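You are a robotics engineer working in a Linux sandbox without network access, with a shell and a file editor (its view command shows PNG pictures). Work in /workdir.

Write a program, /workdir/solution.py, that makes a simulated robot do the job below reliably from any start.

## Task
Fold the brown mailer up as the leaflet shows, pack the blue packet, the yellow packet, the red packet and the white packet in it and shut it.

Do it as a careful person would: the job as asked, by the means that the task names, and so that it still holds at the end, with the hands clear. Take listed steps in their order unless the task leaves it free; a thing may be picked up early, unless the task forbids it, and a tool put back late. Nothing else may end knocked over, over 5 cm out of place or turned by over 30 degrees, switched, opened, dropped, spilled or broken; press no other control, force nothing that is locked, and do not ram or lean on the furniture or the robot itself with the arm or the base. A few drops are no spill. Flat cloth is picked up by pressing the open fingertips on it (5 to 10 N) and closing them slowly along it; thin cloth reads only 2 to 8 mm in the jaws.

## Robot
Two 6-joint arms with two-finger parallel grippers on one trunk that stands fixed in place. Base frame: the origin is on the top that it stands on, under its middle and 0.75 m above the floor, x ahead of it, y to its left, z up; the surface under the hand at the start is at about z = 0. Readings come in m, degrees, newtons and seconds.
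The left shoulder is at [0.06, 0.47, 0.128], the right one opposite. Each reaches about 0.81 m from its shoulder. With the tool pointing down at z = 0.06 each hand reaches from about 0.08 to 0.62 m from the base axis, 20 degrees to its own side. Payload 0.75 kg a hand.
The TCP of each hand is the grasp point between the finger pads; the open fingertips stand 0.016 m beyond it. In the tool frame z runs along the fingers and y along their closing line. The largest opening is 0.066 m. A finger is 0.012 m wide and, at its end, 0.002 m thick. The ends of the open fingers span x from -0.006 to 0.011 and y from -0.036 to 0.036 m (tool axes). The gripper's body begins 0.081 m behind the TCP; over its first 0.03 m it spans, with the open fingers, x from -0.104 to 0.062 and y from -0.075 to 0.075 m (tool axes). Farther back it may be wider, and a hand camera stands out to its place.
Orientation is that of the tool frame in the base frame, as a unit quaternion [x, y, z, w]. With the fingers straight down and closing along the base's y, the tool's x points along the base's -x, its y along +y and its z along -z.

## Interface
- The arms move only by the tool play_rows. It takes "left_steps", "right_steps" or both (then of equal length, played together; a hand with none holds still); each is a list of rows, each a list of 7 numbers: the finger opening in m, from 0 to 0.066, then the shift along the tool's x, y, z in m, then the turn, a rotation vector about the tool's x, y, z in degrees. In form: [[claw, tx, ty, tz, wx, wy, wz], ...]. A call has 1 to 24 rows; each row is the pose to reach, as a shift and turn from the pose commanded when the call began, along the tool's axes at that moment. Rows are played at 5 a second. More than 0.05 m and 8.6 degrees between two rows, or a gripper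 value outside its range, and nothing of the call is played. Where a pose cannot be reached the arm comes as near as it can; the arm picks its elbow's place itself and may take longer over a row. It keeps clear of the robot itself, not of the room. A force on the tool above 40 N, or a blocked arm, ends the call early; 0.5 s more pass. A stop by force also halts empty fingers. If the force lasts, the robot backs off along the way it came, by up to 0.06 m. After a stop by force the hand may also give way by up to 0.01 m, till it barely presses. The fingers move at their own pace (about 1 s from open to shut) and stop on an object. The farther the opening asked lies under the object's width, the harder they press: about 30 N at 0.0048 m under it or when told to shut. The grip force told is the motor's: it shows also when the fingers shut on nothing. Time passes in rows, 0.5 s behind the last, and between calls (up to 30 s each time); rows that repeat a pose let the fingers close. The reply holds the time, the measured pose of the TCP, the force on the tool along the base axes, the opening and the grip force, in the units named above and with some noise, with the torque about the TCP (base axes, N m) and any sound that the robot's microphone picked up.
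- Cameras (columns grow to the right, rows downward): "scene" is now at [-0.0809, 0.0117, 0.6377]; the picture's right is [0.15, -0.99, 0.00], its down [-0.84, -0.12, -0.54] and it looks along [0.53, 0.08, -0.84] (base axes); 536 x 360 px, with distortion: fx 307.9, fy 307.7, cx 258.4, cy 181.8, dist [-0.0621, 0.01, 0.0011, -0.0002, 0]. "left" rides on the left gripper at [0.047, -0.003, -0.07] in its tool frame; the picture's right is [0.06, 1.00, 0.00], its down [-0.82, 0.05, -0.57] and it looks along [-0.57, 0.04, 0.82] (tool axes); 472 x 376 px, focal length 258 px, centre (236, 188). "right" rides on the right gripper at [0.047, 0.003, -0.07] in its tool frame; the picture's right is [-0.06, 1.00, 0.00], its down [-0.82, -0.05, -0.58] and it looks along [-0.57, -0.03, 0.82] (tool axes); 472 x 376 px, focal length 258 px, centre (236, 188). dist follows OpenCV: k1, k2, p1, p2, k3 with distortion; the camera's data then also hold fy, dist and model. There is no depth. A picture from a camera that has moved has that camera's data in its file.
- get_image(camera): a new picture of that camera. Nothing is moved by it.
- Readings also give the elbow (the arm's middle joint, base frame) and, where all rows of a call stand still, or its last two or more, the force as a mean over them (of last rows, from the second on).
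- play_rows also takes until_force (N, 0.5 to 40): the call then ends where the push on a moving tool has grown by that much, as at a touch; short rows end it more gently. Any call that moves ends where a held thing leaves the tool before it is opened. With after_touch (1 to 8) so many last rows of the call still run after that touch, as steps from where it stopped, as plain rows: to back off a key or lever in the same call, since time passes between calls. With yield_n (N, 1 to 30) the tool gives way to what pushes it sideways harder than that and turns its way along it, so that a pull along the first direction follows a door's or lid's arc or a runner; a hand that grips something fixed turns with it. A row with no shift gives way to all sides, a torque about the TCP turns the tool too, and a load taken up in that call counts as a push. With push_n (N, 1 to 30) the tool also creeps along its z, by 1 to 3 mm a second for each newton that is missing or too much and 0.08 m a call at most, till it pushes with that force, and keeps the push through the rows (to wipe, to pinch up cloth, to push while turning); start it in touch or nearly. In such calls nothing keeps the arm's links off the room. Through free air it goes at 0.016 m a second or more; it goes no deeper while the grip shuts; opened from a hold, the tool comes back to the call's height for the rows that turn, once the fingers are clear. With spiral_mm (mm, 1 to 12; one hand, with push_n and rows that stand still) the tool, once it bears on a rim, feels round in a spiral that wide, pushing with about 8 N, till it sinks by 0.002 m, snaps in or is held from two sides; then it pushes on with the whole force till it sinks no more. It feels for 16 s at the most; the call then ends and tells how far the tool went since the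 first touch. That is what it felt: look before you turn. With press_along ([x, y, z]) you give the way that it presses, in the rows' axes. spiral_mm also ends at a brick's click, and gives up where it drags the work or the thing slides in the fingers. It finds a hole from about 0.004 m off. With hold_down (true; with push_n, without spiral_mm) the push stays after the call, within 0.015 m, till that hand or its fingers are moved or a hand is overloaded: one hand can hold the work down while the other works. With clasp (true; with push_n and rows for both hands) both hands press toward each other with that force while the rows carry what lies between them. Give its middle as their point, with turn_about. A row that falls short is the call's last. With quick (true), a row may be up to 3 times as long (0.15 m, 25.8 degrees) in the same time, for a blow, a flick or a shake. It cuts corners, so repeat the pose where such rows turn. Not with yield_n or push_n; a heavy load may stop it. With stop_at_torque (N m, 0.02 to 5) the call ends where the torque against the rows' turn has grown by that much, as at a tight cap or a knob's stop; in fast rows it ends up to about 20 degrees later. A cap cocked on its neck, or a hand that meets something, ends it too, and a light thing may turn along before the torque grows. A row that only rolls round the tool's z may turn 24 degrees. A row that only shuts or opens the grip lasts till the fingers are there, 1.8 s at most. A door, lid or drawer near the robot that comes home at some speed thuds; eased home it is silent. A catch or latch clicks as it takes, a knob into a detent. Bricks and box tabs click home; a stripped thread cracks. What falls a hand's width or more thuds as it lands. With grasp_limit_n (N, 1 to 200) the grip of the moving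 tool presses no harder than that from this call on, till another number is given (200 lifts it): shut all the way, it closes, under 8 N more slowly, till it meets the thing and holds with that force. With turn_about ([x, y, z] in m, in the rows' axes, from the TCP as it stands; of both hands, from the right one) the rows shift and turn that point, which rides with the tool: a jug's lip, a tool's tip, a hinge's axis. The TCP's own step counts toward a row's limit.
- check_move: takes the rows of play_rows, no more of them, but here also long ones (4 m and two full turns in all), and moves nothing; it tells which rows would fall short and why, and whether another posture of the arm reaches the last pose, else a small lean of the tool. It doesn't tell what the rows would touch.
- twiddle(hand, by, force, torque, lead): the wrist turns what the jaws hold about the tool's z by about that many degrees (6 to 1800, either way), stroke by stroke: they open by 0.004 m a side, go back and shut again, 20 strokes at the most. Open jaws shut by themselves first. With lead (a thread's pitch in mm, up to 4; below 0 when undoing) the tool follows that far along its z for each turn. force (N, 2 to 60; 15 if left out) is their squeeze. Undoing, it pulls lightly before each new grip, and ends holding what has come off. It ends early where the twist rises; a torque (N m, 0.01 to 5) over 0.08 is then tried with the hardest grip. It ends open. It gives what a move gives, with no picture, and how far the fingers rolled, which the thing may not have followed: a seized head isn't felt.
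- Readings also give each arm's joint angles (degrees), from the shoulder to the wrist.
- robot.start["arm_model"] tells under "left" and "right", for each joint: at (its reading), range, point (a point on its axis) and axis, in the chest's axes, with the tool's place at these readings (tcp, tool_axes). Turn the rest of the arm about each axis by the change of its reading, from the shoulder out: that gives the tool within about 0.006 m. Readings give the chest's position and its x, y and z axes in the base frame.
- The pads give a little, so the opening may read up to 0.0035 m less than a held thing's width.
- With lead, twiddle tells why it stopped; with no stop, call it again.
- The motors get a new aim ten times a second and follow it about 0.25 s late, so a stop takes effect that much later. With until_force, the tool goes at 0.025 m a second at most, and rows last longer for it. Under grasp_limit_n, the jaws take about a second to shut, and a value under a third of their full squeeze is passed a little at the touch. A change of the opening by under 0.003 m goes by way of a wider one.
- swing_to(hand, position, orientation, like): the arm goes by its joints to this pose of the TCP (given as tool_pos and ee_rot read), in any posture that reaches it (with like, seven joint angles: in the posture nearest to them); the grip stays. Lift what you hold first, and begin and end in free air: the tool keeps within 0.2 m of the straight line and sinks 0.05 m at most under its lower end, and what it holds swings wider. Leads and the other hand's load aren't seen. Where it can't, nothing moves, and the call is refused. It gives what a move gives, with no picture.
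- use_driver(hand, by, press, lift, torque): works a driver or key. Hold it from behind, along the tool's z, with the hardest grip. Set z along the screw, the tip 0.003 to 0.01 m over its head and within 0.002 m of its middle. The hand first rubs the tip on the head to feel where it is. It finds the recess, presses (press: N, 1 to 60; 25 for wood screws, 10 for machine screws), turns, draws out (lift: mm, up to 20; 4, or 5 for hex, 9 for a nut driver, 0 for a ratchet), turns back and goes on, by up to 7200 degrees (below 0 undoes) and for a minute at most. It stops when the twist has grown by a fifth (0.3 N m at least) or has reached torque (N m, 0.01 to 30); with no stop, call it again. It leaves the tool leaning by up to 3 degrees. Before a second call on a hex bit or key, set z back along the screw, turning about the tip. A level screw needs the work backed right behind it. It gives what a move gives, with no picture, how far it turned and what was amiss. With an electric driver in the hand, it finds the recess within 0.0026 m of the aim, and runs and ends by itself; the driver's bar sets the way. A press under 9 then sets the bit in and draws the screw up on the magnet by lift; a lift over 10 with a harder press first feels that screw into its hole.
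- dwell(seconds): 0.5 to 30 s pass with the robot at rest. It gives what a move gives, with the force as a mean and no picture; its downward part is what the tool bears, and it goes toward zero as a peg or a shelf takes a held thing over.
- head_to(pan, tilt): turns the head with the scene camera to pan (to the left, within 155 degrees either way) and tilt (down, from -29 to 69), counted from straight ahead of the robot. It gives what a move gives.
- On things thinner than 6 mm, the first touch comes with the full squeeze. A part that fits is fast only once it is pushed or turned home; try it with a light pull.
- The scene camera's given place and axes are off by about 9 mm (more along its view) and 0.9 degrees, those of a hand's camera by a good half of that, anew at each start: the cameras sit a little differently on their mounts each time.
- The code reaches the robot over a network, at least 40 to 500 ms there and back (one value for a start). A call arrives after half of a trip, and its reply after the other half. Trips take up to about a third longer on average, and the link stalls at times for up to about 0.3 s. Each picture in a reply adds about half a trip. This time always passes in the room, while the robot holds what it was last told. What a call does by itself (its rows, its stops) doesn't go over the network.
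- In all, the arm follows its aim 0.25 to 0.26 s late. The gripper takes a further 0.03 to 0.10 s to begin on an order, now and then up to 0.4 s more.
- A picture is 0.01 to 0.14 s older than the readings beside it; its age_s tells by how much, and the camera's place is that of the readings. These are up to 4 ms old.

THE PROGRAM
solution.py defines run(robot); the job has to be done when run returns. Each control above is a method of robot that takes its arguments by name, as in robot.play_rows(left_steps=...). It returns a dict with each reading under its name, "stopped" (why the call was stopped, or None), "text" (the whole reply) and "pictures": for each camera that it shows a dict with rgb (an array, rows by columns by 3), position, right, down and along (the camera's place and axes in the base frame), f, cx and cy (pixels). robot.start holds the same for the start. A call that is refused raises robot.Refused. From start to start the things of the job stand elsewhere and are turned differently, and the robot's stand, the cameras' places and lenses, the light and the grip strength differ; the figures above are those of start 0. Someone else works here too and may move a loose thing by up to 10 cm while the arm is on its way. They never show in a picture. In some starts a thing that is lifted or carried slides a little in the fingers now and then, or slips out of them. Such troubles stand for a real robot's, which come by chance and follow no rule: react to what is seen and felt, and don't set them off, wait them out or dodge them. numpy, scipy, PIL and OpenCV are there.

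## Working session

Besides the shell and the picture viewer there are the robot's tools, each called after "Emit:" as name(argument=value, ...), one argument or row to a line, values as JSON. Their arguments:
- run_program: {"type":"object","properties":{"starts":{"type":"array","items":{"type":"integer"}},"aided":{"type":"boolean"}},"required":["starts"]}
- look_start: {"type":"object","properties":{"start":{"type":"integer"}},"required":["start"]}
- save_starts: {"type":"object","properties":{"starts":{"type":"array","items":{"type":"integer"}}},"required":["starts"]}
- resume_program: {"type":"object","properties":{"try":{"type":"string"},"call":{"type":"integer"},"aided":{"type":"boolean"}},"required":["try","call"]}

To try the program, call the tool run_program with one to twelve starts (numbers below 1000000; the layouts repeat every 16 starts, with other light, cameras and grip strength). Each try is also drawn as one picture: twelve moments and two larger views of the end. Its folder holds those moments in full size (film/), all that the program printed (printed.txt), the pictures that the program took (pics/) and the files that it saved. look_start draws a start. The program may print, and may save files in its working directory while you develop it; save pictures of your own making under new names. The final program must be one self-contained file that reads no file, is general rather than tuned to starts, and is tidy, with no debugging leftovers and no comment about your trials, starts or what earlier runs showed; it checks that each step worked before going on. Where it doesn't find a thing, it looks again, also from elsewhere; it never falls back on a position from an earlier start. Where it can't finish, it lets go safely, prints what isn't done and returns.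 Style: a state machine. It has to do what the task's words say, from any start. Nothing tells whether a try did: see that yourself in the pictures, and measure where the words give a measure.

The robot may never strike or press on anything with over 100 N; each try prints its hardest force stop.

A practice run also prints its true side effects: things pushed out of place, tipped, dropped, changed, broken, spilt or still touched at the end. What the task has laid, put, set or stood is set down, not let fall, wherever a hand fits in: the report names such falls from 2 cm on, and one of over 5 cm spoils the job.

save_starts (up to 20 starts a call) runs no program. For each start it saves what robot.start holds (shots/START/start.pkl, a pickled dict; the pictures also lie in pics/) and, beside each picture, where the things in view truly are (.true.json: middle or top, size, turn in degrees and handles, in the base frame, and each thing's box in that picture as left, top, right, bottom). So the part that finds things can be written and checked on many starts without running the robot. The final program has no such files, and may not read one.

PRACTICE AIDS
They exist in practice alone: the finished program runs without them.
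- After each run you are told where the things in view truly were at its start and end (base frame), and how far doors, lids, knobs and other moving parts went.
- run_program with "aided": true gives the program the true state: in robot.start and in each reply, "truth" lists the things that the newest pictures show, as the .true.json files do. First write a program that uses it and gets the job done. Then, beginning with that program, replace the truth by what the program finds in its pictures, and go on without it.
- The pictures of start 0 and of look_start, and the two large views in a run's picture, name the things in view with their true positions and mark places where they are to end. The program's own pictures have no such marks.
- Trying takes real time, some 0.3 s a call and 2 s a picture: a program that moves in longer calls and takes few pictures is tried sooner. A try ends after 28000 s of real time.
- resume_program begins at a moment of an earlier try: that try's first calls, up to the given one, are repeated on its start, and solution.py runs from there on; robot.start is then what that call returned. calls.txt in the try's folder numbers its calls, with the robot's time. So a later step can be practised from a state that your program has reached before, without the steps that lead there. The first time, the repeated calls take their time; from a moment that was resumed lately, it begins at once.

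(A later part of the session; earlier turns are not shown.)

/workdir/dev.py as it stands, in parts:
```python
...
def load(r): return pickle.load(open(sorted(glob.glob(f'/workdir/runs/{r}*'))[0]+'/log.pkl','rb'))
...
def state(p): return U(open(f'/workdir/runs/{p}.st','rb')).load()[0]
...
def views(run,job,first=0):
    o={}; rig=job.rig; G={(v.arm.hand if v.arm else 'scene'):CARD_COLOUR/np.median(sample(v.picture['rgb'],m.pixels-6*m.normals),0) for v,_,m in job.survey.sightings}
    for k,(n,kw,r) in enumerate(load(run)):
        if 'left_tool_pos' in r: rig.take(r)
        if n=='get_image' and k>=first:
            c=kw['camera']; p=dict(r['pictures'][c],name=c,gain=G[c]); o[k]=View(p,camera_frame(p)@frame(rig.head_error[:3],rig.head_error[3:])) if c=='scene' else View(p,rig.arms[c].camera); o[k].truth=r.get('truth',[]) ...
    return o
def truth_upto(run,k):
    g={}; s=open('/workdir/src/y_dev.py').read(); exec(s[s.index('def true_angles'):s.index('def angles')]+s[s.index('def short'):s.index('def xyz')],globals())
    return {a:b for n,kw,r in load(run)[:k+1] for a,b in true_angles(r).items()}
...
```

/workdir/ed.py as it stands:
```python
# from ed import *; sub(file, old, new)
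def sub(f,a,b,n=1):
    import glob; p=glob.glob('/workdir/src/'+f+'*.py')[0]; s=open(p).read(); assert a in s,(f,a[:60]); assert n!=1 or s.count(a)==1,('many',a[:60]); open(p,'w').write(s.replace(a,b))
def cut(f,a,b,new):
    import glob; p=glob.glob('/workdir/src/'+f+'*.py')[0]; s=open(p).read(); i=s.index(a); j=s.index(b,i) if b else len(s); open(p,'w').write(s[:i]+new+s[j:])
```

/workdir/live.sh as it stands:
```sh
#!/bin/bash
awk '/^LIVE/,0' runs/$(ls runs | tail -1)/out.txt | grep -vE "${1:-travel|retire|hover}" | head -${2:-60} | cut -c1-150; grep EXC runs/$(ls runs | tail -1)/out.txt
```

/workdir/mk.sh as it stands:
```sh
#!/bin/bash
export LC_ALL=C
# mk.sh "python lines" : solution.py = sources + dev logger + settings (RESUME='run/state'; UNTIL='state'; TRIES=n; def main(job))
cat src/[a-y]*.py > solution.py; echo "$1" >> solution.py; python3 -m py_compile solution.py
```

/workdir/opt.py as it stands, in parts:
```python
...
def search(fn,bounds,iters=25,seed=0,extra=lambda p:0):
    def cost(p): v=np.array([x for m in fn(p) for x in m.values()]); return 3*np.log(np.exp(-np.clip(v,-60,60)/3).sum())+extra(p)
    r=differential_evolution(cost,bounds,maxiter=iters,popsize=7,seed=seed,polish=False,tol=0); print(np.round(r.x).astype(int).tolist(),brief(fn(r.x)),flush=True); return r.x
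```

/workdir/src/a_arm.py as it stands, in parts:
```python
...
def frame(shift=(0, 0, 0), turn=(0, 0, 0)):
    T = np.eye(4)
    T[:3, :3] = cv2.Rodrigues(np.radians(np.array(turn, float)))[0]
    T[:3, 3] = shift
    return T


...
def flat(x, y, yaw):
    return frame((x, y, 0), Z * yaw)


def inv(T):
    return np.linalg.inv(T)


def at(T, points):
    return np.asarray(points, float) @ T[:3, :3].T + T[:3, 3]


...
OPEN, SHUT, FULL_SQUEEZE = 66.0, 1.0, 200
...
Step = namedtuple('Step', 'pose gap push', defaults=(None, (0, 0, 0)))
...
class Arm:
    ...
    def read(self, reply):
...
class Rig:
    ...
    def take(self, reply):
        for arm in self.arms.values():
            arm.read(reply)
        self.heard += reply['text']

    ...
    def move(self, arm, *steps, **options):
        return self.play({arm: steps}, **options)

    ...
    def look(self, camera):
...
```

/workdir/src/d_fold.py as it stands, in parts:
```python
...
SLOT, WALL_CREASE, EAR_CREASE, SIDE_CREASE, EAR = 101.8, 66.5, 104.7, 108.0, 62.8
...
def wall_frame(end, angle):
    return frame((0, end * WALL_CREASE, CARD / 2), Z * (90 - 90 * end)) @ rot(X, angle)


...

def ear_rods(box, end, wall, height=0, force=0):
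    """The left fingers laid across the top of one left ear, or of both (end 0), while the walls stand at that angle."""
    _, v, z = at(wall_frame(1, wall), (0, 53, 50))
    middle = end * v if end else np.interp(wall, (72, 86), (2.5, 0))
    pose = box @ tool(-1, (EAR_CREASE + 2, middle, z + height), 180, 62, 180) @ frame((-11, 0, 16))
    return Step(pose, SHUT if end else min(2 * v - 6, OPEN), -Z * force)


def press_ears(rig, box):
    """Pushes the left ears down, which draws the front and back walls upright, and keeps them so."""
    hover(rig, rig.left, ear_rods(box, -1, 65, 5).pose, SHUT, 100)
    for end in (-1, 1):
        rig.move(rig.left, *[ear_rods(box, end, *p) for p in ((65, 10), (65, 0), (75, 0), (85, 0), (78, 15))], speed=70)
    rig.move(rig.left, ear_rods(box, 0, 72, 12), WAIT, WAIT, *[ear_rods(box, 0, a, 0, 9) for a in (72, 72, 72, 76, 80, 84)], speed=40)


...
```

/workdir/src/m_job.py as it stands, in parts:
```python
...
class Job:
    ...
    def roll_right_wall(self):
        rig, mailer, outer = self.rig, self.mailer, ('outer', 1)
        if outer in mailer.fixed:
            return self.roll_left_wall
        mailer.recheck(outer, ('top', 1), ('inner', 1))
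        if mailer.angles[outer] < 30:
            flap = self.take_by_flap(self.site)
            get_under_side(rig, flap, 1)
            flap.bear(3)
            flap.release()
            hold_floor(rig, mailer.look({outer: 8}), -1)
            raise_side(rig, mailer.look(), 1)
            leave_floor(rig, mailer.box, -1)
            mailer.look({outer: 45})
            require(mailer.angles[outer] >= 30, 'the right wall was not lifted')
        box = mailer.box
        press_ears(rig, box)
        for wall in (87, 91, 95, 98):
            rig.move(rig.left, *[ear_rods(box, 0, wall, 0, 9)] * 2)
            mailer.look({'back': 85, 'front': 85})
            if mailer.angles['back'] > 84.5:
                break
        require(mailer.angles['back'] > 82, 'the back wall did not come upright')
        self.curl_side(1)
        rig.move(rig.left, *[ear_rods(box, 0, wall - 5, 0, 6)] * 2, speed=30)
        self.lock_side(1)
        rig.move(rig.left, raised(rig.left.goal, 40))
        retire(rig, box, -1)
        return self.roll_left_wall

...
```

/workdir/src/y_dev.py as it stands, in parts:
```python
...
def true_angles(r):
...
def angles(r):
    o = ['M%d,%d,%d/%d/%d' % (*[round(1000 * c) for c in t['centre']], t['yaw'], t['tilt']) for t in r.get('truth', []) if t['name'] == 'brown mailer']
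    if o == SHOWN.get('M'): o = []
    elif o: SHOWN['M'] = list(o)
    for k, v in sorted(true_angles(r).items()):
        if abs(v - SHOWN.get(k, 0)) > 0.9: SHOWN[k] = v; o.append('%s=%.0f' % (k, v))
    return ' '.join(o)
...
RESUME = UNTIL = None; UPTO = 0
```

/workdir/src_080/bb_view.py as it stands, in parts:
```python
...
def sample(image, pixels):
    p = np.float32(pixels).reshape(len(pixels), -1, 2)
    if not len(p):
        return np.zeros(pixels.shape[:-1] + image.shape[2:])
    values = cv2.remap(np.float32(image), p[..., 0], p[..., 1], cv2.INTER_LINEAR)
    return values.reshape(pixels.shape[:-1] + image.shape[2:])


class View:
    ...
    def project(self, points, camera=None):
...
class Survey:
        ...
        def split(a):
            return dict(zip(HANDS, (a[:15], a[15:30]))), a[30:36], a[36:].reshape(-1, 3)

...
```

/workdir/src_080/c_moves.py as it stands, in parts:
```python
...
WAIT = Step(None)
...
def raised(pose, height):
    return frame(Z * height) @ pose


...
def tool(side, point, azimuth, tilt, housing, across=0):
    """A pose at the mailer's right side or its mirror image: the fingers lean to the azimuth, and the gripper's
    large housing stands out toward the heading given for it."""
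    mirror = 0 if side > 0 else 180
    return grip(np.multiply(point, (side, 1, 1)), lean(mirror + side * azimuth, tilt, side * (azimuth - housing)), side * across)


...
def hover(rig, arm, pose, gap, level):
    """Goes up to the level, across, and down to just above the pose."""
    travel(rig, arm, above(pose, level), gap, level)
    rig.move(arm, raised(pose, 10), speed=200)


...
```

```bash
cd /workdir && cat > v1.py <<'E'
from dev import *
import sys
truth_upto('080_start3',1); ta=sys.modules['dev'].true_angles
for run,st,ks in(('083_start3','080_start3',range(268,276)),('080_start3','080_start3',range(269,274)),('080_start2','080_start2',range(306,312)),('080_start12','080_start12',range(301,307))):
    job=state(st+'/roll_right_wall'); L=load(run); print(run)
    for k in ks:
        n,kw,r=L[k]
        if n!='play_rows' or 'left_steps' not in kw: continue
        job.rig.take(r); M=[t for t in r['truth'] if t['name']=='brown mailer'][0]; B=flat(1000*M['centre'][0],1000*M['centre'][1],M['yaw'])
        P=inv(B)@job.rig.left.pose; A=ta(r)
        print(k,P[:3,3],'y axis',np.round(P[:3,1]*57),'w',job.rig.left.width,A.get('bw'),A.get('fw'),A.get('lbe'),A.get('lfe'),r['left_wrist_torque'],[ (t['name'][13:],at(inv(B),1000*np.array(t['centre']))) for t in r['truth'] if 'left' in t['name'] and 'ear' in t['name']])
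E
python3 v1.py; ls runs/083_start3/film
```

```text
083_start3
268 [-83.2 -33.9  82.9] y axis [ 1. 57. -0.] w 0.0 66.2 78.4 88.1 78.0 [-0.31, 0.11, -0.06] [('left front ear', array([-110.8,  -43.1,   37. ])), ('left back ear', array([-105.1,   51.8,   41. ]))]
269 [-83.   24.3  83.6] y axis [ 1. 57. -0.] w 0.0 73.5 78.3 88.3 78.0 [-0.12, 0.02, 0.06] [('left back ear', array([-105.2,   46.8,   39. ])), ('left front ear', array([-110.8,  -43.1,   37. ]))]
270 [-84.4  -7.4  61.9] y axis [ 1. 57. -1.] w 37.8 81.7 89.8 89.3 79.0 [0.38, -0.02, -0.01] [('left front ear', array([-110.6,  -36.1,   32. ])), ('left back ear', array([-104.3,   41.8,   36. ]))]
271 [-83.9  -7.3  60.3] y axis [ 0. 57. -2.] w 32.800000000000004 83.7 92.0 89.6 80.5 [0.44, 0.16, -0.05] [('left front ear', array([-109.6,  -35.1,   31. ])), ('left back ear', array([-104.3,   40.8,   35. ]))]
273 [-83.  -10.1  60.2] y axis [ 0. 57. -3.] w 26.3 73.4 92.0 88.3 81.8 [0.54, 0.48, -0.1] [('left front ear', array([-109.6,  -35.1,   31. ])), ('left back ear', array([-105.2,   46.8,   39. ]))]
275 [-81.2 -12.9  60.1] y axis [ 1. 57. -3.] w 19.599999999999998 73.4 92.0 88.3 83.0 [0.66, 0.64, -0.13] [('left front ear', array([-108.6,  -35.1,   31. ])), ('left back ear', array([-105.2,   46.8,   39. ]))]
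080_start3
269 [-83.   24.3  83.6] y axis [ 1. 57. -0.] w 0.0 73.5 78.3 88.3 78.0 [-0.12, 0.02, 0.06] [('left back ear', array([-105.2,   46.8,   39. ])), ('left front ear', array([-110.8,  -43.1,   37. ]))]
270 [-82.5  -6.8  62.1] y axis [ 1. 57. -0.] w 29.4 79.0 88.5 89.6 79.6 [0.38, -0.06, 0.06] [('left front ear', array([-110.7,  -37.1,   33. ])), ('left back ear', array([-104.3,   43.8,   37. ]))]
271 [-82.5  -6.6  59.6] y axis [ 1. 57. -1.] w 22.700000000000003 81.7 92.0 89.5 79.7 [0.44, 0.11, -0.04] [('left front ear', array([-110.6,  -35.1,   31. ])), ('left back ear', array([-104.3,   41.8,   36. ]))]
273 [-80.6  -8.5  58.5] y axis [ 0. 57. -2.] w 14.3 73.4 92.0 88.3 79.7 [0.68, 0.46, -0.01] [('left front ear', array([-110.6,  -35.1,   31. ])), ('left back ear', array([-105.2,   46.8,   39. ]))]
080_start2
306 [-85.7  34.8  84.1] y axis [-0. 57. -0.] w 0.0 73.4 78.2 89.4 77.8 [-0.13, 0.07, 0.0] [('left back ear', array([-105.,   46.,   39.])), ('left front ear', array([-111.,  -44.,   37.]))]
307 [-83.5   4.4  62.7] y axis [-1. 57. -0.] w 29.4 81.1 81.6 91.8 80.7 [0.33, -0.05, 0.05] [('left front ear', array([-109.,  -42.,   36.])), ('left back ear', array([-104.,   41.,   36.]))]
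308 [-84.3   4.   60. ] y axis [-0. 57. -0.] w 21.2 82.7 85.3 90.9 79.7 [0.28, 0.02, -0.12] [('left front ear', array([-110.,  -40.,   34.])), ('left back ear', array([-104.,   40.,   35.]))]
310 [-85.    4.6  55.3] y axis [-0. 57. -0.] w 10.7 87.9 91.7 90.0 78.4 [0.46, 0.02, -0.03] [('left front ear', array([-110.,  -37.,   31.])), ('left back ear', array([-105.,   37.,   33.]))]
080_start12
301 [-84.7  22.5  83.9] y axis [-0. 57.  0.] w 0.0 72.5 77.7 84.5 80.2 [-0.23, 0.06, -0.08] [('left back ear', array([-108.2,   46.9,   39. ])), ('left front ear', array([-109.8,  -44.1,   37. ]))]
302 [-84.3  -7.3  63.5] y axis [ 0. 57. -0.] w 29.6 78.2 83.8 86.6 83.0 [0.36, -0.02, 0.09] [('left front ear', array([-108.7,  -40.1,   35. ])), ('left back ear', array([-107.3,   43.9,   37. ]))]
303 [-84.5  -6.7  59.8] y axis [ 0. 57. -0.] w 21.2 82.0 88.5 86.4 82.8 [0.39, -0.03, 0.05] [('left front ear', array([-108.7,  -37.1,   33. ])), ('left back ear', array([-107.3,   40.9,   36. ]))]
305 [-84.9  -6.5  56.8] y axis [-1. 57. -1.] w 13.0 86.0 92.0 85.8 82.3 [0.51, 0.26, 0.04] [('left front ear', array([-108.6,  -35.1,   31. ])), ('left back ear', array([-107.3,   38.9,   34. ]))]
00_0s.png
01_36s.png
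02_64s.png
03_111s.png
04_161s.png
05_226s.png
06_282s.png
07_397s.png
08_558s.png
09_725s.png
10_766s.png
11_802s.png
```

```bash
cd /workdir && sed -n 1,75p src/bb_view.py; grep -n "def match_fingers" -A32 src/bb_view.py
```

```text
# ---------------------------------------------------------------- pictures

def sample(image, pixels):
    p = np.float32(pixels).reshape(len(pixels), -1, 2)
    if not len(p):
        return np.zeros(pixels.shape[:-1] + image.shape[2:])
    values = cv2.remap(np.float32(image), p[..., 0], p[..., 1], cv2.INTER_LINEAR)
    return values.reshape(pixels.shape[:-1] + image.shape[2:])


class View:
    """A picture, the frame of its camera, and which of its pixels show card and which the mat."""

    def __init__(self, picture, camera, arm=None):
        self.picture, self.camera, self.arm = picture, camera, arm
        self.q = arm.q.copy() if arm else None
        self.rgb = np.float32(picture['rgb'] * picture['gain'])
        r, g, b = cv2.GaussianBlur(self.rgb, (0, 0), 1.0).transpose(2, 0, 1)
        self.card = np.float32((r > g) & (g > 1.1 * b) & (r > 50) & (r < 1.6 * g) & (b > 0.35 * r) & (r > 1.3 * b))
        self.mat = np.float32((g > 1.3 * r + 3) & (g > 0.85 * b))
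        self.pale = np.float32((b > 95) & (r < 1.25 * b))

    def project(self, points, camera=None):
        p = self.picture
        local = at(inv(self.camera if camera is None else camera), points)
        x, y = (np.clip(local[..., k] / np.maximum(local[..., 2], 1), -3, 3) for k in (0, 1))
        if 'dist' in p:
            k1, k2, p1, p2, k3 = p['dist']
            r = x * x + y * y
            x, y = x * k + 2 * p1 * x * y + p2 * (r + 2 * x * x), y * k + p1 * (r + 2 * y * y) + 2 * p2 * x * y
        return np.stack([x * p['f'] + p['cx'] - .5, y * p.get('fy', p['f']) + p['cy'] - .5], -1)

    def inside(self, pixels, margin=2):
        return np.all((pixels >= margin) & (pixels <= np.array(self.rgb.shape[1::-1]) - 1 - margin), axis=-1)

    def normals(self, points, tangents, outward):
        """Pixels of points on edges, and the edges' outward normals in the picture."""
        pixels = self.project(points)
        n = unit((self.project(points + .1 * tangents) - pixels)[:, ::-1] * [1, -1])
        return pixels, n * np.sign(np.sum((self.project(points + .1 * outward) - pixels) * n, 1))[:, None]


# Points of a model, the pixels at which their edges were found, and those edges' normals.
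Match = namedtuple('Match', 'points pixels normals')


def misfit(view, match, camera):
    return np.sum((view.project(match.points, camera) - match.pixels) * match.normals, 1)


def along_edges(corners, spacing=5.0, inset=2.5):
    """Points along a chain of corners, and the chain's direction at each."""
    points, tangents = [], []
    corners = np.array(corners, float)
    for a, b in zip(corners, corners[1:]):
        length = np.linalg.norm(b - a)
        if length > 3 * inset:
            for t in np.linspace(inset, length - inset, max(2, int(length / spacing))):
                points.append(a + unit(b - a) * t)
                tangents.append(unit(b - a))
    return np.array(points), np.array(tangents)


# ---------------------------------------------------------------- the flat blank
# Its frame: origin under the middle of the floor, x to the right wall, y to the lid.

RIGHT_OUTLINE = (
    [(0, -118.3), (7.8, -121.5), (11, -129.3), (104, -129.3)],
    [(106, -127.7), (143, -125.7), (167.5, -113.5), (167.5, -73)],
    [(173, -64.2), (239, -61.3), (239, -48), (242, -46), (242, -24.5), (239, -22.5), (239, 22.5),
     (242, 24.5), (242, 46), (239, 48), (239, 61.3), (173, 64.2)],
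    [(167.5, 73), (167.5, 114), (143, 126.3), (110, 128.5)],
156:def match_fingers(views, mount, width):
157-    """Finds the open fingers' ends, which stand still through all pictures of a hand camera."""
158-    view = View(views[0].picture, mount)
159-    light = np.mean([np.log(v.rgb.max(2) + np.ptp(v.rgb, axis=2) + 10) for v in views], 0)
160-    points, tangents = along_edges(FINGER_OUTLINE + Y * (width - OPEN) / 2, 1.2, 1.5)
161-    points, tangents = (np.vstack([part, part * [1, -1, 1]]) for part in (points, tangents))
162-    middle = np.outer(np.sign(points[:, 1]), [0, 35, 0]) - 5 * Z
163-    pixels, normals = view.normals(points, tangents, unit(points - middle))
164-    shifts = np.array(list(itertools.product(np.arange(-14, 14.1, .7), np.arange(-14, 14.1, .7), np.arange(-15, 15.1, 2.5))))
165-    soft = cv2.GaussianBlur(light, (0, 0), 1.5)
166-    tried = view.project(points - shifts[:, None] @ mount[:3, :3].T)
167-    rise = np.clip(sample(soft, tried + 3 * normals) - sample(soft, tried - 3 * normals), -.6, .6)
168-    n = normals[:, None]
169-    line = tried[rise.sum(1).argmax()][:, None] + np.arange(-5, 5.1, .25)[:, None] * n
170-    sharp = cv2.GaussianBlur(np.exp(light), (0, 0), 0.8)
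171-    rise = sample(sharp, line + n) - sample(sharp, line - n)
172-    return Match(points, line[np.arange(len(line)), rise.argmax(1)], normals)
173-
174-
175-class Survey:
176-    """Fits the arms' joint offsets, the cameras' mounts and colour balance and the blank's places to all pictures of it."""
177-
178-    def __init__(self, rig):
179-        self.rig, self.places, self.sightings, self.fingers = rig, [], [], {}
180-
181-    @property
182-    def place(self):
183-        return flat(*self.places[-1])
184-
185-    def new_place(self, place):
186-        self.places.append(np.array([*place[:2, 3], heading(place[:3, 0])]))
187-
188-    def add(self, view, search=0):
```

```bash
cd /workdir && cat > v2.py <<'E'
from dev import *
import sys,re
truth_upto('080_start3',1); ta=sys.modules['dev'].true_angles
def fingers_offset(view, arm):
    pose=arm.pose
    light=np.log(view.rgb.sum(2)+30)
    shifts=np.arange(-10,10.1,.5)
    def lit(y): return sum(sample(light, view.project(at(pose,[[(3,s+sg*y,z) for z in range(-30,-9,4)] for s in shifts]))).mean(1) for sg in (1,-1))
    h=arm.width/2
    sc=lit(h-3)+lit(h+12)-lit(h+2)-lit(h+5)
    return shifts[sc.argmax()],sc.max()
ims=[]
for run in '080_start2 080_start3 080_start5 080_start9 080_start10 080_start12 075_start0 075_start6 075_start7 075_start8 075_start11'.split():
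    job=state(run+'/roll_right_wall'); txt=open(f'runs/{run}/out.txt').read(); k=int(re.search(r'press_ears.*\n(?:.*\n)*?(\d+) LOOK roll_right',txt)[1])
    L=load(run); job.rig.take(L[k-1][2]); V=views(run,job,k)[k]; job.rig.take(L[k-1][2]); A=truth_upto(run,k)
    M=[t for t in L[k][2]['truth'] if t['name']=='brown mailer'][0]; B=flat(1000*M['centre'][0],1000*M['centre'][1],M['yaw'])
    m=job.mailer; m.box=B; m.angles.update({('outer',1):41}); job.rig.look=lambda c:V; m.look({'back':85,'front':85})
    off=fingers_offset(V,job.rig.left); P=inv(m.box)@job.rig.left.pose
    print(run,k,'true',A['bw'],A['fw'],'est %.1f %.1f'%(m.angles['back'],m.angles['front']),'hand v %.1f'%P[1,3],'seen off',off)
    c=np.int32(V.project(job.rig.left.tip)); im=cv2.resize(np.uint8(np.clip(V.rgb,0,255)),None,fx=3,fy=3,interpolation=cv2.INTER_CUBIC)
    for sg in(1,-1): cv2.polylines(im,[np.int32((V.project(at(job.rig.left.pose,[(3,sg*job.rig.left.width/2,z) for z in(0,-30)]))+.5)*3)],False,(255,0,0))
    ims.append(im[3*(c[1]-50):3*(c[1]+50),3*(c[0]-50):3*(c[0]+50)])
ims.append(ims[0]*0); cv2.imwrite('v.png',np.vstack([np.hstack(ims[i:i+4]) for i in(0,4,8)])[...,::-1])
E
python3 v2.py
```

```text
080_start2 309 true 82.7 85.3 est 83.0 83.1 hand v -1.1 seen off (np.float64(-4.5), np.float32(0.9623575))
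080_start3 272 true 81.8 92.0 est 81.4 96.0 hand v -3.1 seen off (np.float64(-5.0), np.float32(0.9239063))
080_start5 289 true 80.6 83.4 est 80.8 82.6 hand v -1.2 seen off (np.float64(-3.5), np.float32(1.1703787))
080_start9 343 true 81.8 84.0 est 82.3 82.3 hand v -1.4 seen off (np.float64(-4.0), np.float32(0.99952984))
080_start10 347 true 80.5 82.9 est 81.0 86.8 hand v -1.4 seen off (np.float64(-5.5), np.float32(0.94907856))
080_start12 304 true 82.0 88.5 est 82.1 86.5 hand v -0.4 seen off (np.float64(-5.5), np.float32(0.97044754))
075_start0 319 true 80.7 81.8 est 81.1 82.5 hand v -0.9 seen off (np.float64(-4.0), np.float32(1.030529))
075_start6 376 true 83.8 82.4 est 83.8 87.1 hand v -0.4 seen off (np.float64(-2.0), np.float32(1.2090874))
075_start7 336 true 80.8 83.5 est 80.5 82.9 hand v -1.3 seen off (np.float64(-4.5), np.float32(1.2491779))
075_start8 357 true 82.6 87.2 est 82.8 85.5 hand v -0.8 seen off (np.float64(-4.0), np.float32(0.98460007))
075_start11 288 true 79.6 83.8 est 79.7 87.9 hand v -2.1 seen off (np.float64(-3.0), np.float32(1.0516901))
```

View /workdir/v.png

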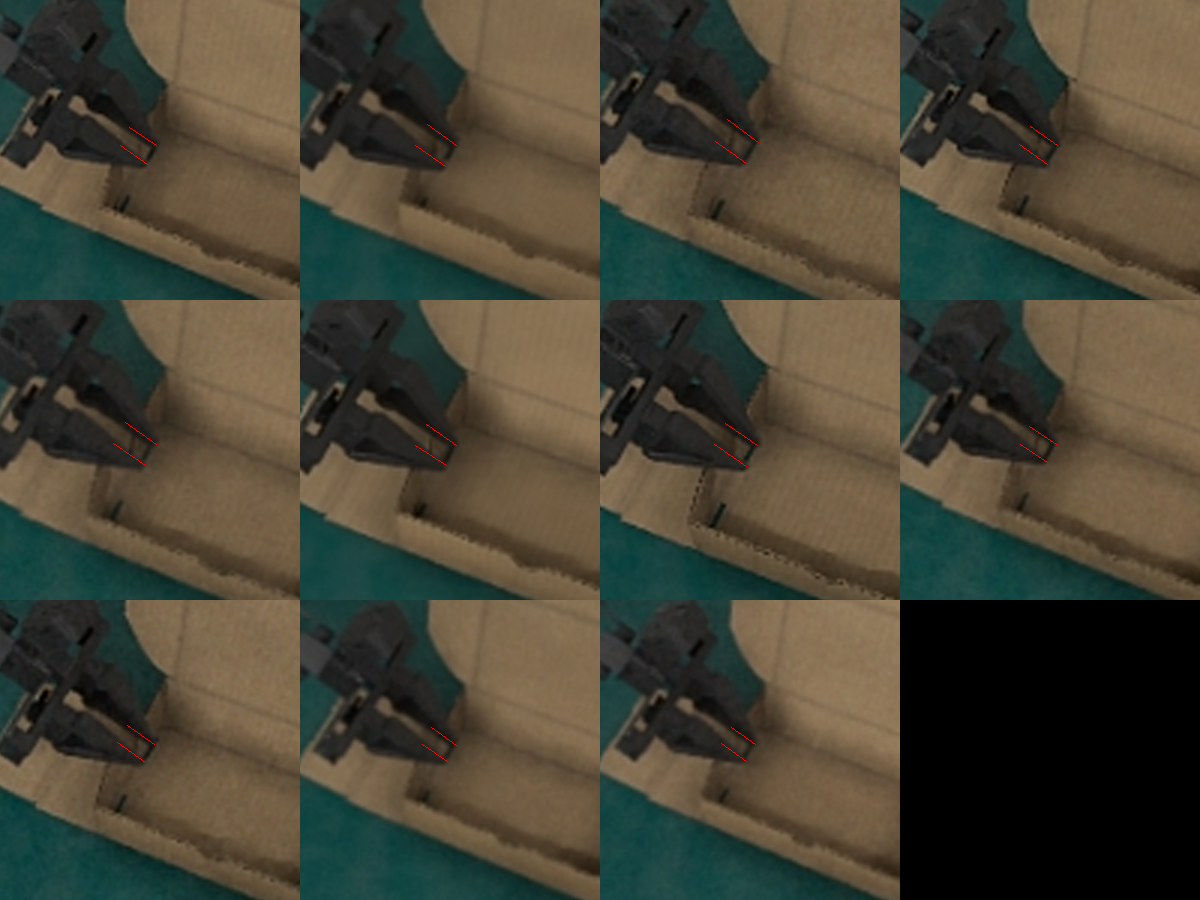

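```bash
cd /workdir && cat > e1.py <<'E'
from ed import *
cut('d_','def ear_rods','def press_ears','''def ear_rods(box, end, wall, height=0, force=0, roll=0):
    """The left fingers laid across the top of one left ear, or of both (end 0), while the walls stand at that angle.
    A roll brings more of the force onto the back ear."""
    _, v, z = at(wall_frame(1, wall), (0, 53, 50))
    middle = 2 + (end * v if end else np.interp(wall, (72, 86), (2, 0)))
    pose = box @ tool(-1, (EAR_CREASE + 2, middle, z + height), 180, 62, 180) @ frame((-11, 0, 16), -Z * roll)
    return Step(pose, SHUT if end else min(2 * v - 6, OPEN), -Z * force)


''')
sub('m_',"""        for wall in (87, 91, 95, 98):
            rig.move(rig.left, *[ear_rods(box, 0, wall, 0, 9)] * 2)""","""        for wall, roll in ((86, 0), (89, 3), (92, 7), (95, 12)):
            rig.move(rig.left, *[ear_rods(box, 0, wall, roll / 3, 9, roll)] * 2)""")
sub('m_',"ear_rods(box, 0, wall - 5, 0, 6)","ear_rods(box, 0, wall - 4, 0, 6, roll)")
E
python3 e1.py; python3 - <<'E'
import os; os.chdir('/workdir')
from dev import *
for r in (0,10):
    P=ear_rods(np.eye(4),0,88,0,9,r).pose; print([at(P,(3,y,-16)) for y in (20,-20)], P[:3,0])
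E
./mk.sh "TRIES=1; RESUME='080_start3/roll_right_wall'; UPTO=269; UNTIL='pack'"
```

```text
[array([-101.5,   22. ,   65.9]), array([-101.5,  -18. ,   65.9])] [-0.5  0.  -0.9]
[array([-103.1,   21.2,   62.9]), array([-99.9, -18.2,  69. ])] [-0.5 -0.2 -0.9]
```

Emit:
resume_program(
  try="080_start3",
  call=269,
  aided=true,
)

```text
start 3: the program ran to its end; ended at 808 s after 13 calls; force stops 0; side effects: none; picture: runs/084_start3/film.png
truly, at the start (base frame, m): brown mailer middle [0.18, 0.286, 0.002], turned -74.0 degrees; blue packet middle [0.576, 0.231, 0.008], turned 8.0 degrees; brown mailer inside top [0.184, 0.287, 0.003], turned -74.0 degrees; yellow packet middle [0.363, 0.071, 0.008], turned 23.0 degrees; red packet middle [0.555, 0.342, 0.008], turned -81.0 degrees; white packet middle [0.375, -0.059, 0.008], turned -82.0 degrees; leaflet middle [0.494, -0.56, 0.133], turned -90.0 degrees; large grey hook middle [0.301, -0.376, 0.005], turned -10.0 degrees; brown mailer back wall middle [0.275, 0.312, 0.002], turned to -0.0 degrees (shut 90.0, open 0.0); brown mailer lid middle [0.368, 0.338, 0.002], turned to -0.0 degrees (shut 90.0, open 0.0); white neck cover middle [0.275, -0.26, 0.007], turned -78.0 degrees; brown mailer left lid wing middle [0.337, 0.454, 0.002], turned to 0.0 degrees (shut 90.0, open 0.0); brown mailer left back ear middle [0.237, 0.442, 0.002], turned to 0.0 degrees (shut 90.0, open 0.0); brown mailer right lid wing middle [0.401, 0.222, 0.002], turned to 0.0 degrees (shut 90.0, open 0.0); brown mailer right back ear middle [0.31, 0.182, 0.002], turned to 0.0 degrees (shut 90.0, open 0.0); brown mailer tuck flap middle [0.457, 0.363, 0.002], turned to -0.0 degrees (shut 90.0, open 0.0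)
truly, at the end (base frame, m): brown mailer middle [0.251, 0.091, 0.002], turned -89.0 degrees; blue packet middle [0.576, 0.231, 0.008], turned 8.0 degrees; brown mailer inside top [0.255, 0.091, 0.003], turned -89.0 degrees; yellow packet middle [0.498, 0.5, 0.008], turned 74.0 degrees; red packet middle [0.555, 0.342, 0.008], turned -81.0 degrees; white packet middle [0.413, 0.481, 0.008], turned 37.0 degrees; white neck cover middle [0.275, -0.26, 0.007], turned -78.0 degrees; brown mailer right inner wall middle [0.253, -0.092, 0.069], turned to 1.3 degrees (shut 90.0, open 0.0); wide steel spring middle [0.2, -0.235, 0.01], turned -70.0 degrees; black grip pad middle [0.195, -0.305, 0.004], turned -105.0 degrees; large grey hook middle [0.301, -0.376, 0.005], turned -10.0 degrees; brown mailer left lid wing middle [0.368, 0.212, 0.121], turned to 0.7 degrees (shut 90.0, open 0.0); brown mailer right wall top middle [0.253, -0.068, 0.046], turned to 1.3 degrees (shut 90.0, open 0.0); brown mailer left inner wall middle [0.249, 0.3, 0.003], turned to 0.2 degrees (shut 90.0, open 0.0); brown mailer right lid wing middle [0.37, -0.029, 0.12], turned to 0.1 degrees (shut 90.0, open 0.0); brown mailer left wall top middle [0.249, 0.266, 0.002], turned to 0.3 degrees (shut 90.0, open 0.0)
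truly, parts that move: brown mailer back wall turns from 90 (shut) to 0 (open) degrees: -0 at the start, -0 to 83.5 on the way, 66.9 at the end; brown mailer lid turns from 90 (shut) to 0 (open) degrees: -0 at the start, -0.8 to -0 on the way, -0.7 at the end; brown mailer left lid wing turns from 90 (shut) to 0 (open) degrees: 0 at the start, 0 to 0.7 on the way, 0.7 at the end; brown mailer left back ear turns from 90 (shut) to 0 (open) degrees: 0 at the start, 0 to 89.6 on the way, 88 at the end; brown mailer right lid wing turns from 90 (shut) to 0 (open) degrees: 0 at the start, 0 to 0.1 on the way, 0.1 at the end; brown mailer right back ear turns from 90 (shut) to 0 (open) degrees: 0 at the start, 0 to 0 on the way, 0 at the end; brown mailer tuck flap turns from 90 (shut) to 0 (open) degrees: -0 at the start, -1.4 to -0 on the way, -1.4 at the end; brown mailer left front ear turns from 90 (shut) to 0 (open) degrees: 78 at the start, 75.8 to 83.1 on the way, 75.8 at the end
```

```bash
cd /workdir && ./live.sh
```

```text
LIVE
269  .press_ears l e-3,-0,0 F-2,-1,-8 w0.0 bw=74
270  .press_ears l e-6,1,-3 F-0,1,15 w37.8 bw=82 fw=90 lbe=90 lfe=80
271  .roll_right_wall l e-5,1,-2 F3,-0,14 w34.2 bw=84 fw=92
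272 LOOK roll_right_wall q226 246,87,-89 err -4.4,-3.0,-0.6 lfe=88(80)
273  .roll_right_wall l e-8,-1,-2 F-5,0,14 w27.7 lfe=83 low=0
274 LOOK roll_right_wall q224 246,88,-89 err -4.3,-2.8,-0.6
275  .roll_right_wall l e-9,-1,-2 F-0,3,16 w24.6 bw=73 lbe=88
276 LOOK roll_right_wall q265 246,87,-89 err -4.2,-3.2,-0.6
277  .roll_right_wall l e-9,-1,-2 F-2,-1,13 w19.0 
278 LOOK roll_right_wall q263 246,87,-89 err -4.2,-3.1,-0.6
roll right wall: the back wall did not come upright
279  .withdraw<let_go l e-3,-1,-0 F8,-3,-4 w38.6 bw=67 fw=78 lfe=76
Not done: "roll right wall" and the steps after it. Packed: nothing.
END M251,91,2/-89/0 riw=1 rwt=1 b -134,327,97 y -404,254,163 r -245,308,8 w -387,168,126
```

```bash
cd /workdir; cat > e1.py <<'E'
from ed import *
sub('m_',"((86, 0), (89, 3), (92, 7), (95, 12))","((86, 0), (88, 7), (90, 13), (93, 18))")
E
python3 e1.py; ./mk.sh "TRIES=1; RESUME='080_start3/roll_right_wall'; UPTO=269; UNTIL='pack'"
```

```text
(no output)
```

Emit:
resume_program(
  try="080_start3",
  call=269,
  aided=true,
)

```text
start 3: the program ran to its end; ended at 926 s after 55 calls; force stops 0; side effects: none; picture: runs/085_start3/film.png
truly, at the start (base frame, m): brown mailer middle [0.18, 0.286, 0.002], turned -74.0 degrees; blue packet middle [0.576, 0.231, 0.008], turned 8.0 degrees; brown mailer inside top [0.184, 0.287, 0.003], turned -74.0 degrees; yellow packet middle [0.363, 0.071, 0.008], turned 23.0 degrees; red packet middle [0.555, 0.342, 0.008], turned -81.0 degrees; white packet middle [0.375, -0.059, 0.008], turned -82.0 degrees; leaflet middle [0.494, -0.56, 0.133], turned -90.0 degrees; large grey hook middle [0.301, -0.376, 0.005], turned -10.0 degrees; brown mailer back wall middle [0.275, 0.312, 0.002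], turned to -0.0 degrees (shut 90.0, open 0.0); brown mailer lid middle [0.368, 0.338, 0.002], turned to -0.0 degrees (shut 90.0, open 0.0); white neck cover middle [0.275, -0.26, 0.007], turned -78.0 degrees; brown mailer left lid wing middle [0.337, 0.454, 0.002], turned to 0.0 degrees (shut 90.0, open 0.0); brown mailer left back ear middle [0.237, 0.442, 0.002], turned to 0.0 degrees (shut 90.0, open 0.0); brown mailer right lid wing middle [0.401, 0.222, 0.002], turned to 0.0 degrees (shut 90.0, open 0.0); brown mailer right back ear middle [0.31, 0.182, 0.002], turned to 0.0 degrees (shut 90.0, open 0.0); brown mailer tuck flap middle [0.457, 0.363, 0.002], turned to -0.0 degrees (shut 90.0, open 0.0)
truly, at the end (base frame, m): brown mailer middle [0.24, 0.085, 0.002], turned -90.0 degrees; blue packet middle [0.576, 0.231, 0.008], turned 8.0 degrees; brown mailer inside top [0.244, 0.085, 0.003], turned -90.0 degrees; yellow packet middle [0.498, 0.5, 0.008], turned 74.0 degrees; red packet middle [0.555, 0.342, 0.008], turned -81.0 degrees; white packet middle [0.413, 0.481, 0.008], turned 37.0 degrees; white neck cover middle [0.275, -0.26, 0.007], turned -78.0 degrees; wide steel spring middle [0.2, -0.235, 0.01], turned -70.0 degrees; brown mailer right lid wing middle [0.317, -0.036, 0.131], turned to 0.1 degrees (shut 90.0, open 0.0); black grip pad middle [0.195, -0.305, 0.004], turned -105.0 degrees; brown mailer left lid wing middle [0.319, 0.205, 0.131], turned to 0.6 degrees (shut 90.0, open 0.0); large grey hook middle [0.301, -0.376, 0.005], turned -10.0 degrees; brown mailer right wall top middle [0.239, -0.02, 0.065], turned to 79.0 degrees (shut 90.0, open 0.0); white hanger lever middle [0.094, -0.216, 0.004], turned -85.0 degrees; brown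 mailer right outer wall middle [0.239, -0.024, 0.033], turned to 89.6 degrees (shut 90.0, open 0.0); brown mailer right back ear middle [0.279, -0.021, 0.034], turned to 89.6 degrees (shut 90.0, open 0.0)
truly, parts that move: brown mailer back wall turns from 90 (shut) to 0 (open) degrees: -0 at the start, -0 to 85.2 on the way, 85.2 at the end; brown mailer lid turns from 90 (shut) to 0 (open) degrees: -0 at the start, -0.8 to -0 on the way, -0.5 at the end; brown mailer left lid wing turns from 90 (shut) to 0 (open) degrees: 0 at the start, 0 to 0.7 on the way, 0.6 at the end; brown mailer left back ear turns from 90 (shut) to 0 (open) degrees: 0 at the start, 0 to 90.7 on the way, 89.6 at the end; brown mailer right lid wing turns from 90 (shut) to 0 (open) degrees: 0 at the start, 0 to 0.1 on the way, 0.1 at the end; brown mailer right back ear turns from 90 (shut) to 0 (open) degrees: 0 at the start, 0 to 90.4 on the way, 89.6 at the end; brown mailer tuck flap turns from 90 (shut) to 0 (open) degrees: -0 at the start, -1.4 to -0 on the way, -1.2 at the end; brown mailer left front ear turns from 90 (shut) to 0 (open) degrees: 78 at the start, 74.5 to 90.9 on the way, 89.6 at the end
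```

```bash
cd /workdir && ./live.sh
```

```text
LIVE
269  .press_ears l e-3,-0,0 F-2,-1,-8 w0.0 bw=74
270  .press_ears l e-6,1,-3 F2,1,12 w38.1 bw=83 fw=90
271  .roll_right_wall l e-5,0,-2 F1,1,16 w34.7 bw=85 fw=92 lbe=90 lfe=80 low=0
272 LOOK roll_right_wall q234 246,87,-89 err -4.3,-3.1,-0.6 lfe=88(80)
274  .curl_side r e3,2,4 F-3,-7,5 w35.0 rbe=90 riw=12 row=90 rwt=61
275  .roll_right_wall l e-6,1,-3 F-2,0,-6 w42.6 bw=83 fw=88 lbe=88 lfe=78 rwt=63
276  .pinch_side r e-1,3,1 F2,3,6 w30.8 bw=85 riw=68 rwt=92
277  .pinch_side r e1,-1,-1 F0,2,-9 w8.4 M252,91,4/-89/1 bw=84 fw=86 lfe=76 low=1 riw=110 rwt=70
278  .pinch_side r e1,-1,-2 F2,8,23 w8.4 M252,90,2/-89/0 lfe=74 riw=108 rwt=72
279  .pinch_side r e1,-1,-2 F1,4,23 w8.4 riw=101 rwt=80
TEXT 280 ['heard: click, click']
280  .pinch_side r e2,-0,-0 F-0,1,-8 w21.8 riw=100
281  .pinch_side r e2,-1,1 F-3,-7,25 w9.0 M252,91,2/-89/0 riw=101
282  .pinch_side r e2,-1,-3 F2,4,4 w21.6 
283  .withdraw<pinch_side r e3,-0,2 F1,-0,-6 w39.8 
286  .roll_right_wall l e-2,-1,0 F-0,2,-7 w42.6 
288 STATE roll_left_wall call 288 M252,91,2/-89/0 rwt=79
289 LOOK recheck q220 247,87,-89 err -4.1,-3.3,-0.4 lfe=88(74)
291  .__init__<hold_side r e0,-2,-4 F-2,-7,2 w8.4 M252,90,2/-89/0 lbe=88
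292 LOOK bring q184 247,87,-89 err -4.4,-2.7,-0.3 lfe=88(74)
293  .carry<bring r e-2,-0,-3 F0,2,5 w8.4 M237,85,3/-90/0 riw=101
294 LOOK bring q184 233,83,-89 err -3.6,-1.3,0.1 lfe=88(74)
297  .square_ears l e-2,-1,-0 F6,-6,-3 w39.8 lfe=90
301  .get_under_side r e-1,0,-2 F5,17,-4 w8.4 l e-3,-0,-0 F2,1,5 w66.1 M239,85,11/-90/4
302  .get_under_side l e-4,0,-1 F-6,4,1 w66.1 
303  .bear r e-0,-1,-4 F-2,-10,2 w8.4 M239,84,2/-90/0 liw=3 low=6 lwt=3
304 LOOK roll_left_wall q159 234,81,-90 err -4.2,-2.1,-0.2
305  .raise_side l e-4,-0,-2 F-5,7,-2 w66.1 M240,84,2/-90/0 liw=6 low=90 lwt=7
306  .raise_side l e-2,-1,1 F-0,-1,-7 w66.1 liw=1 low=42 lwt=1
308 LOOK roll_left_wall q183 235,82,-90 err -4.2,-1.4,-0.8
310  .curl_side l e-2,-2,2 F1,-0,8 w35.6 lbe=91 lfe=91 liw=11 low=90 lwt=64
311  .pinch_side l e-3,-2,0 F1,-2,6 w30.8 bw=85 lbe=90 lfe=90 liw=67 lwt=94
312  .pinch_side l e-3,0,-1 F0,-1,-9 w8.7 M240,85,4/-90/1 liw=110 lwt=70
TEXT 313 ['heard: click, click']
313  .pinch_side l e-3,1,-3 F1,-2,14 w9.0 M240,85,2/-90/0 liw=100 lwt=80
314  .pinch_side l e-4,1,-4 F1,-2,16 w9.0 
315  .pinch_side l e-3,1,-0 F-1,-0,-7 w22.4 liw=99
316  .pinch_side l e-2,1,2 F0,-1,30 w9.0 liw=100
317  .pinch_side l e-3,1,-2 F0,-0,5 w21.6 
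318  .withdraw<pinch_side l e-2,-1,-1 F0,0,-6 w39.8 
321  .withdraw<release r e1,0,1 F0,1,-6 w40.3 riw=100
323 STATE pack call 323 M240,85,2/-90/0 bw=85 rbe=90 row=90 rwt=79
END M240,85,2/-90/0 bw=85 rbe=90 row=90 rwt=79 b -146,336,98 y -414,258,164 r -256,315,9 w -396,173,127
```

```bash
cd /workdir && tail -2 runs/080_start5/calls.txt; N=$(tail -1 runs/080_start5/calls.txt | cut -d' ' -f1); cat > ex/b2.py <<E
TRIES=1; RESUME='080_start5/shut_lid'; UPTO=$N
def main(job):
    job.run(); rig = job.rig; box = job.mailer.look(); arm = rig.right
    for u, f in ((103, 10), (101, 10), (101, 16), (103, 16), (101, 22), (103, 22), (105, 22)):
        pose = box @ tool(1, (u, -15, 65), 180, 0, -90)
        hover(rig, arm, pose, SHUT, 85)
        rig.move(arm, WAIT, pose, *[Step(pose, None, -f * Z)] * 4, speed=40); print('  ', u, f, true_angles(rig.robot.last).get('rwt'))
        rig.move(arm, raised(pose, 12)); print('     ', true_angles(rig.robot.last).get('rwt'))
E
./mk.sh "$(cat ex/b2.py)"
```

```text
540 1384.5 s get_image
541 1389.1 s play_rows
```

Emit:
resume_program(
  try="080_start5",
  call=541,
  aided=true,
)

```text
start 5: the program ran to its end; ended at 1452 s after 36 calls; force stops 0; side effects: none; picture: runs/086_start5/film.png
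truly, at the start (base frame, m): brown mailer middle [0.136, 0.254, 0.002], turned -104.0 degrees; blue packet middle [0.362, 0.079, 0.01], turned 127.0 degrees; brown mailer inside top [0.14, 0.253, 0.003], turned -104.0 degrees; yellow packet middle [0.226, -0.07, 0.008], turned -86.0 degrees; red packet middle [0.554, 0.227, 0.008], turned -3.0 degrees; white packet middle [0.342, -0.06, 0.008], turned 111.0 degrees; brown mailer right lid wing middle [0.299, 0.091, 0.002], turned to -0.0 degrees (shut 90.0, open 0.0); brown mailer right back ear middle [0.199, 0.1, 0.002], turned to 0.0 degrees (shut 90.0, open 0.0); brown mailer left lid wing middle [0.355, 0.325, 0.002], turned to 0.0 degrees (shut 90.0, open 0.0); brown mailer left back ear middle [0.262, 0.362, 0.002], turned to 0.0 degrees (shut 90.0, open 0.0); leaflet middle [0.541, -0.101, 0.133], turned -92.0 degrees; brown mailer right inner wall middle [0.087, 0.051, 0.002], turned to 0.0 degrees (shut 90.0, open 0.0); brown mailer right wall top middle [0.095, 0.084, 0.002], turned to 0.0 degrees (shut 90.0, open 0.0); brown mailer lid middle [0.325, 0.208, 0.002], turned to -0.0 degrees (shut 90.0, open 0.0); teal dryer arm middle [0.475, 0.548, 0.008], turned -173.0 degrees; brown mailer right outer wall middle [0.104, 0.118, 0.002], turned to 0.0 degrees (shut 90.0, open 0.0)
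truly, at the end (base frame, m): brown mailer middle [0.247, 0.079, 0.002], turned -94.0 degrees; brown mailer right wall top middle [0.239, -0.026, 0.065], turned to 79.8 degrees (shut 90.0, open 0.0); brown mailer right lid wing middle [0.239, -0.018, 0.039], turned to 90.5 degrees (shut 90.0, open 0.0); brown mailer right inner wall middle [0.239, -0.022, 0.035], turned to 99.4 degrees (shut 90.0, open 0.0); brown mailer right outer wall middle [0.239, -0.029, 0.033], turned to 89.6 degrees (shut 90.0, open 0.0); brown mailer lid middle [0.247, 0.079, 0.062], turned to 90.8 degrees (shut 90.0, open 0.0); brown mailer tuck flap middle [0.183, 0.084, 0.032], turned to 88.6 degrees (shut 90.0, open 0.0); brown mailer front wall middle [0.177, 0.084, 0.033], turned to 84.1 degrees (shut 90.0, open 0.0); brown mailer left lid wing middle [0.254, 0.175, 0.039], turned to 90.8 degrees (shut 90.0, open 0.0); brown mailer left wall top middle [0.255, 0.184, 0.065], turned to 78.7 degrees (shut 90.0, open 0.0); brown mailer left inner wall middle [0.254, 0.18, 0.035], turned to 100.5 degrees (shut 90.0, open 0.0); wide steel spring middle [0.2, -0.235, 0.01], turned -70.0 degrees; white hanger lever middle [0.094, -0.216, 0.004], turned -85.0 degrees; white neck cover middle [0.275, -0.26, 0.007], turned -78.0 degrees; teal dryer arm middle [0.475, 0.548, 0.008], turned -173.0 degrees; black grip pad middle [0.195, -0.305, 0.004], turned -105.0 degrees
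truly, parts that move: brown mailer right lid wing turns from 90 (shut) to 0 (open) degrees: -0 at the start, -0 to 172 on the way, 90.5 at the end; brown mailer right back ear turns from 90 (shut) to 0 (open) degrees: 0 at the start, -32.4 to 163.8 on the way, 89.6 at the end; brown mailer left lid wing turns from 90 (shut) to 0 (open) degrees: 0 at the start, 0 to 172 on the way, 90.8 at the end; brown mailer left back ear turns from 90 (shut) to 0 (open) degrees: 0 at the start, -1.2 to 169.6 on the way, 89.6 at the end; brown mailer right inner wall turns from 90 (shut) to 0 (open) degrees: 0 at the start, 0 to 111 on the way, 99.4 at the end; brown mailer right wall top turns from 90 (shut) to 0 (open) degrees: 0 at the start, 0 to 88.6 on the way, 79.8 at the end; brown mailer lid turns from 90 (shut) to 0 (open) degrees: -0 at the start, -2.9 to 90.9 on the way, 90.8 at the end; brown mailer right outer wall turns from 90 (shut) to 0 (open) degrees: 0 at the start, 0 to 90.4 on the way, 89.6 at the end
```

```bash
cd /workdir && ./live.sh
```

```text
LIVE
The mailer is folded, packed and shut.
542 LOOK main q294 244,88,-94 err -4.8,1.5,0.6 l=78(91) tf=80(89) rwt=85(77) riw=95(102)
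545  .main r e-0,1,2 F-0,-3,16 w0.0 riw=101 rwt=78
   103 10 78.5
546  .main r e-1,0,2 F1,2,-7 w0.0 
      78.8
550  .main r e0,0,-0 F0,0,16 w0.0 riw=100 rwt=80
   101 10 79.7
551  .main r e-0,0,1 F1,2,-6 w0.0 
      79.8
555  .main r e-0,-0,-4 F2,7,18 w0.0 
   101 16 79.8
556  .main r e-1,0,1 F1,2,-6 w0.0 
      79.8
560  .main r e-1,-1,-4 F1,3,19 w0.0 
   103 16 79.8
561  .main r e-1,0,1 F1,1,-6 w0.0 
      79.8
565  .main r e-0,-1,-2 F-1,-2,26 w0.0 
   101 22 79.8
566  .main r e-0,0,2 F1,1,-6 w0.0 
      79.8
570  .main r e-0,-1,-2 F1,2,26 w0.0 
   103 22 79.8
571  .main r e-0,-0,1 F0,2,-7 w0.0 
      79.8
575  .main r e-1,-1,-4 F-0,-1,22 w0.0 
   105 22 79.8
576  .main r e-0,-0,1 F1,6,-4 w0.0 
      79.8
END bw=91 fw=84 l=91 liw=100 llw=91 lwt=79 rbe=90 riw=99 rlw=90 row=90 rwt=80 tf=89 b -30,31,-179 y 50,-21,1 r -39,-20,0 w 46,32,-179
```

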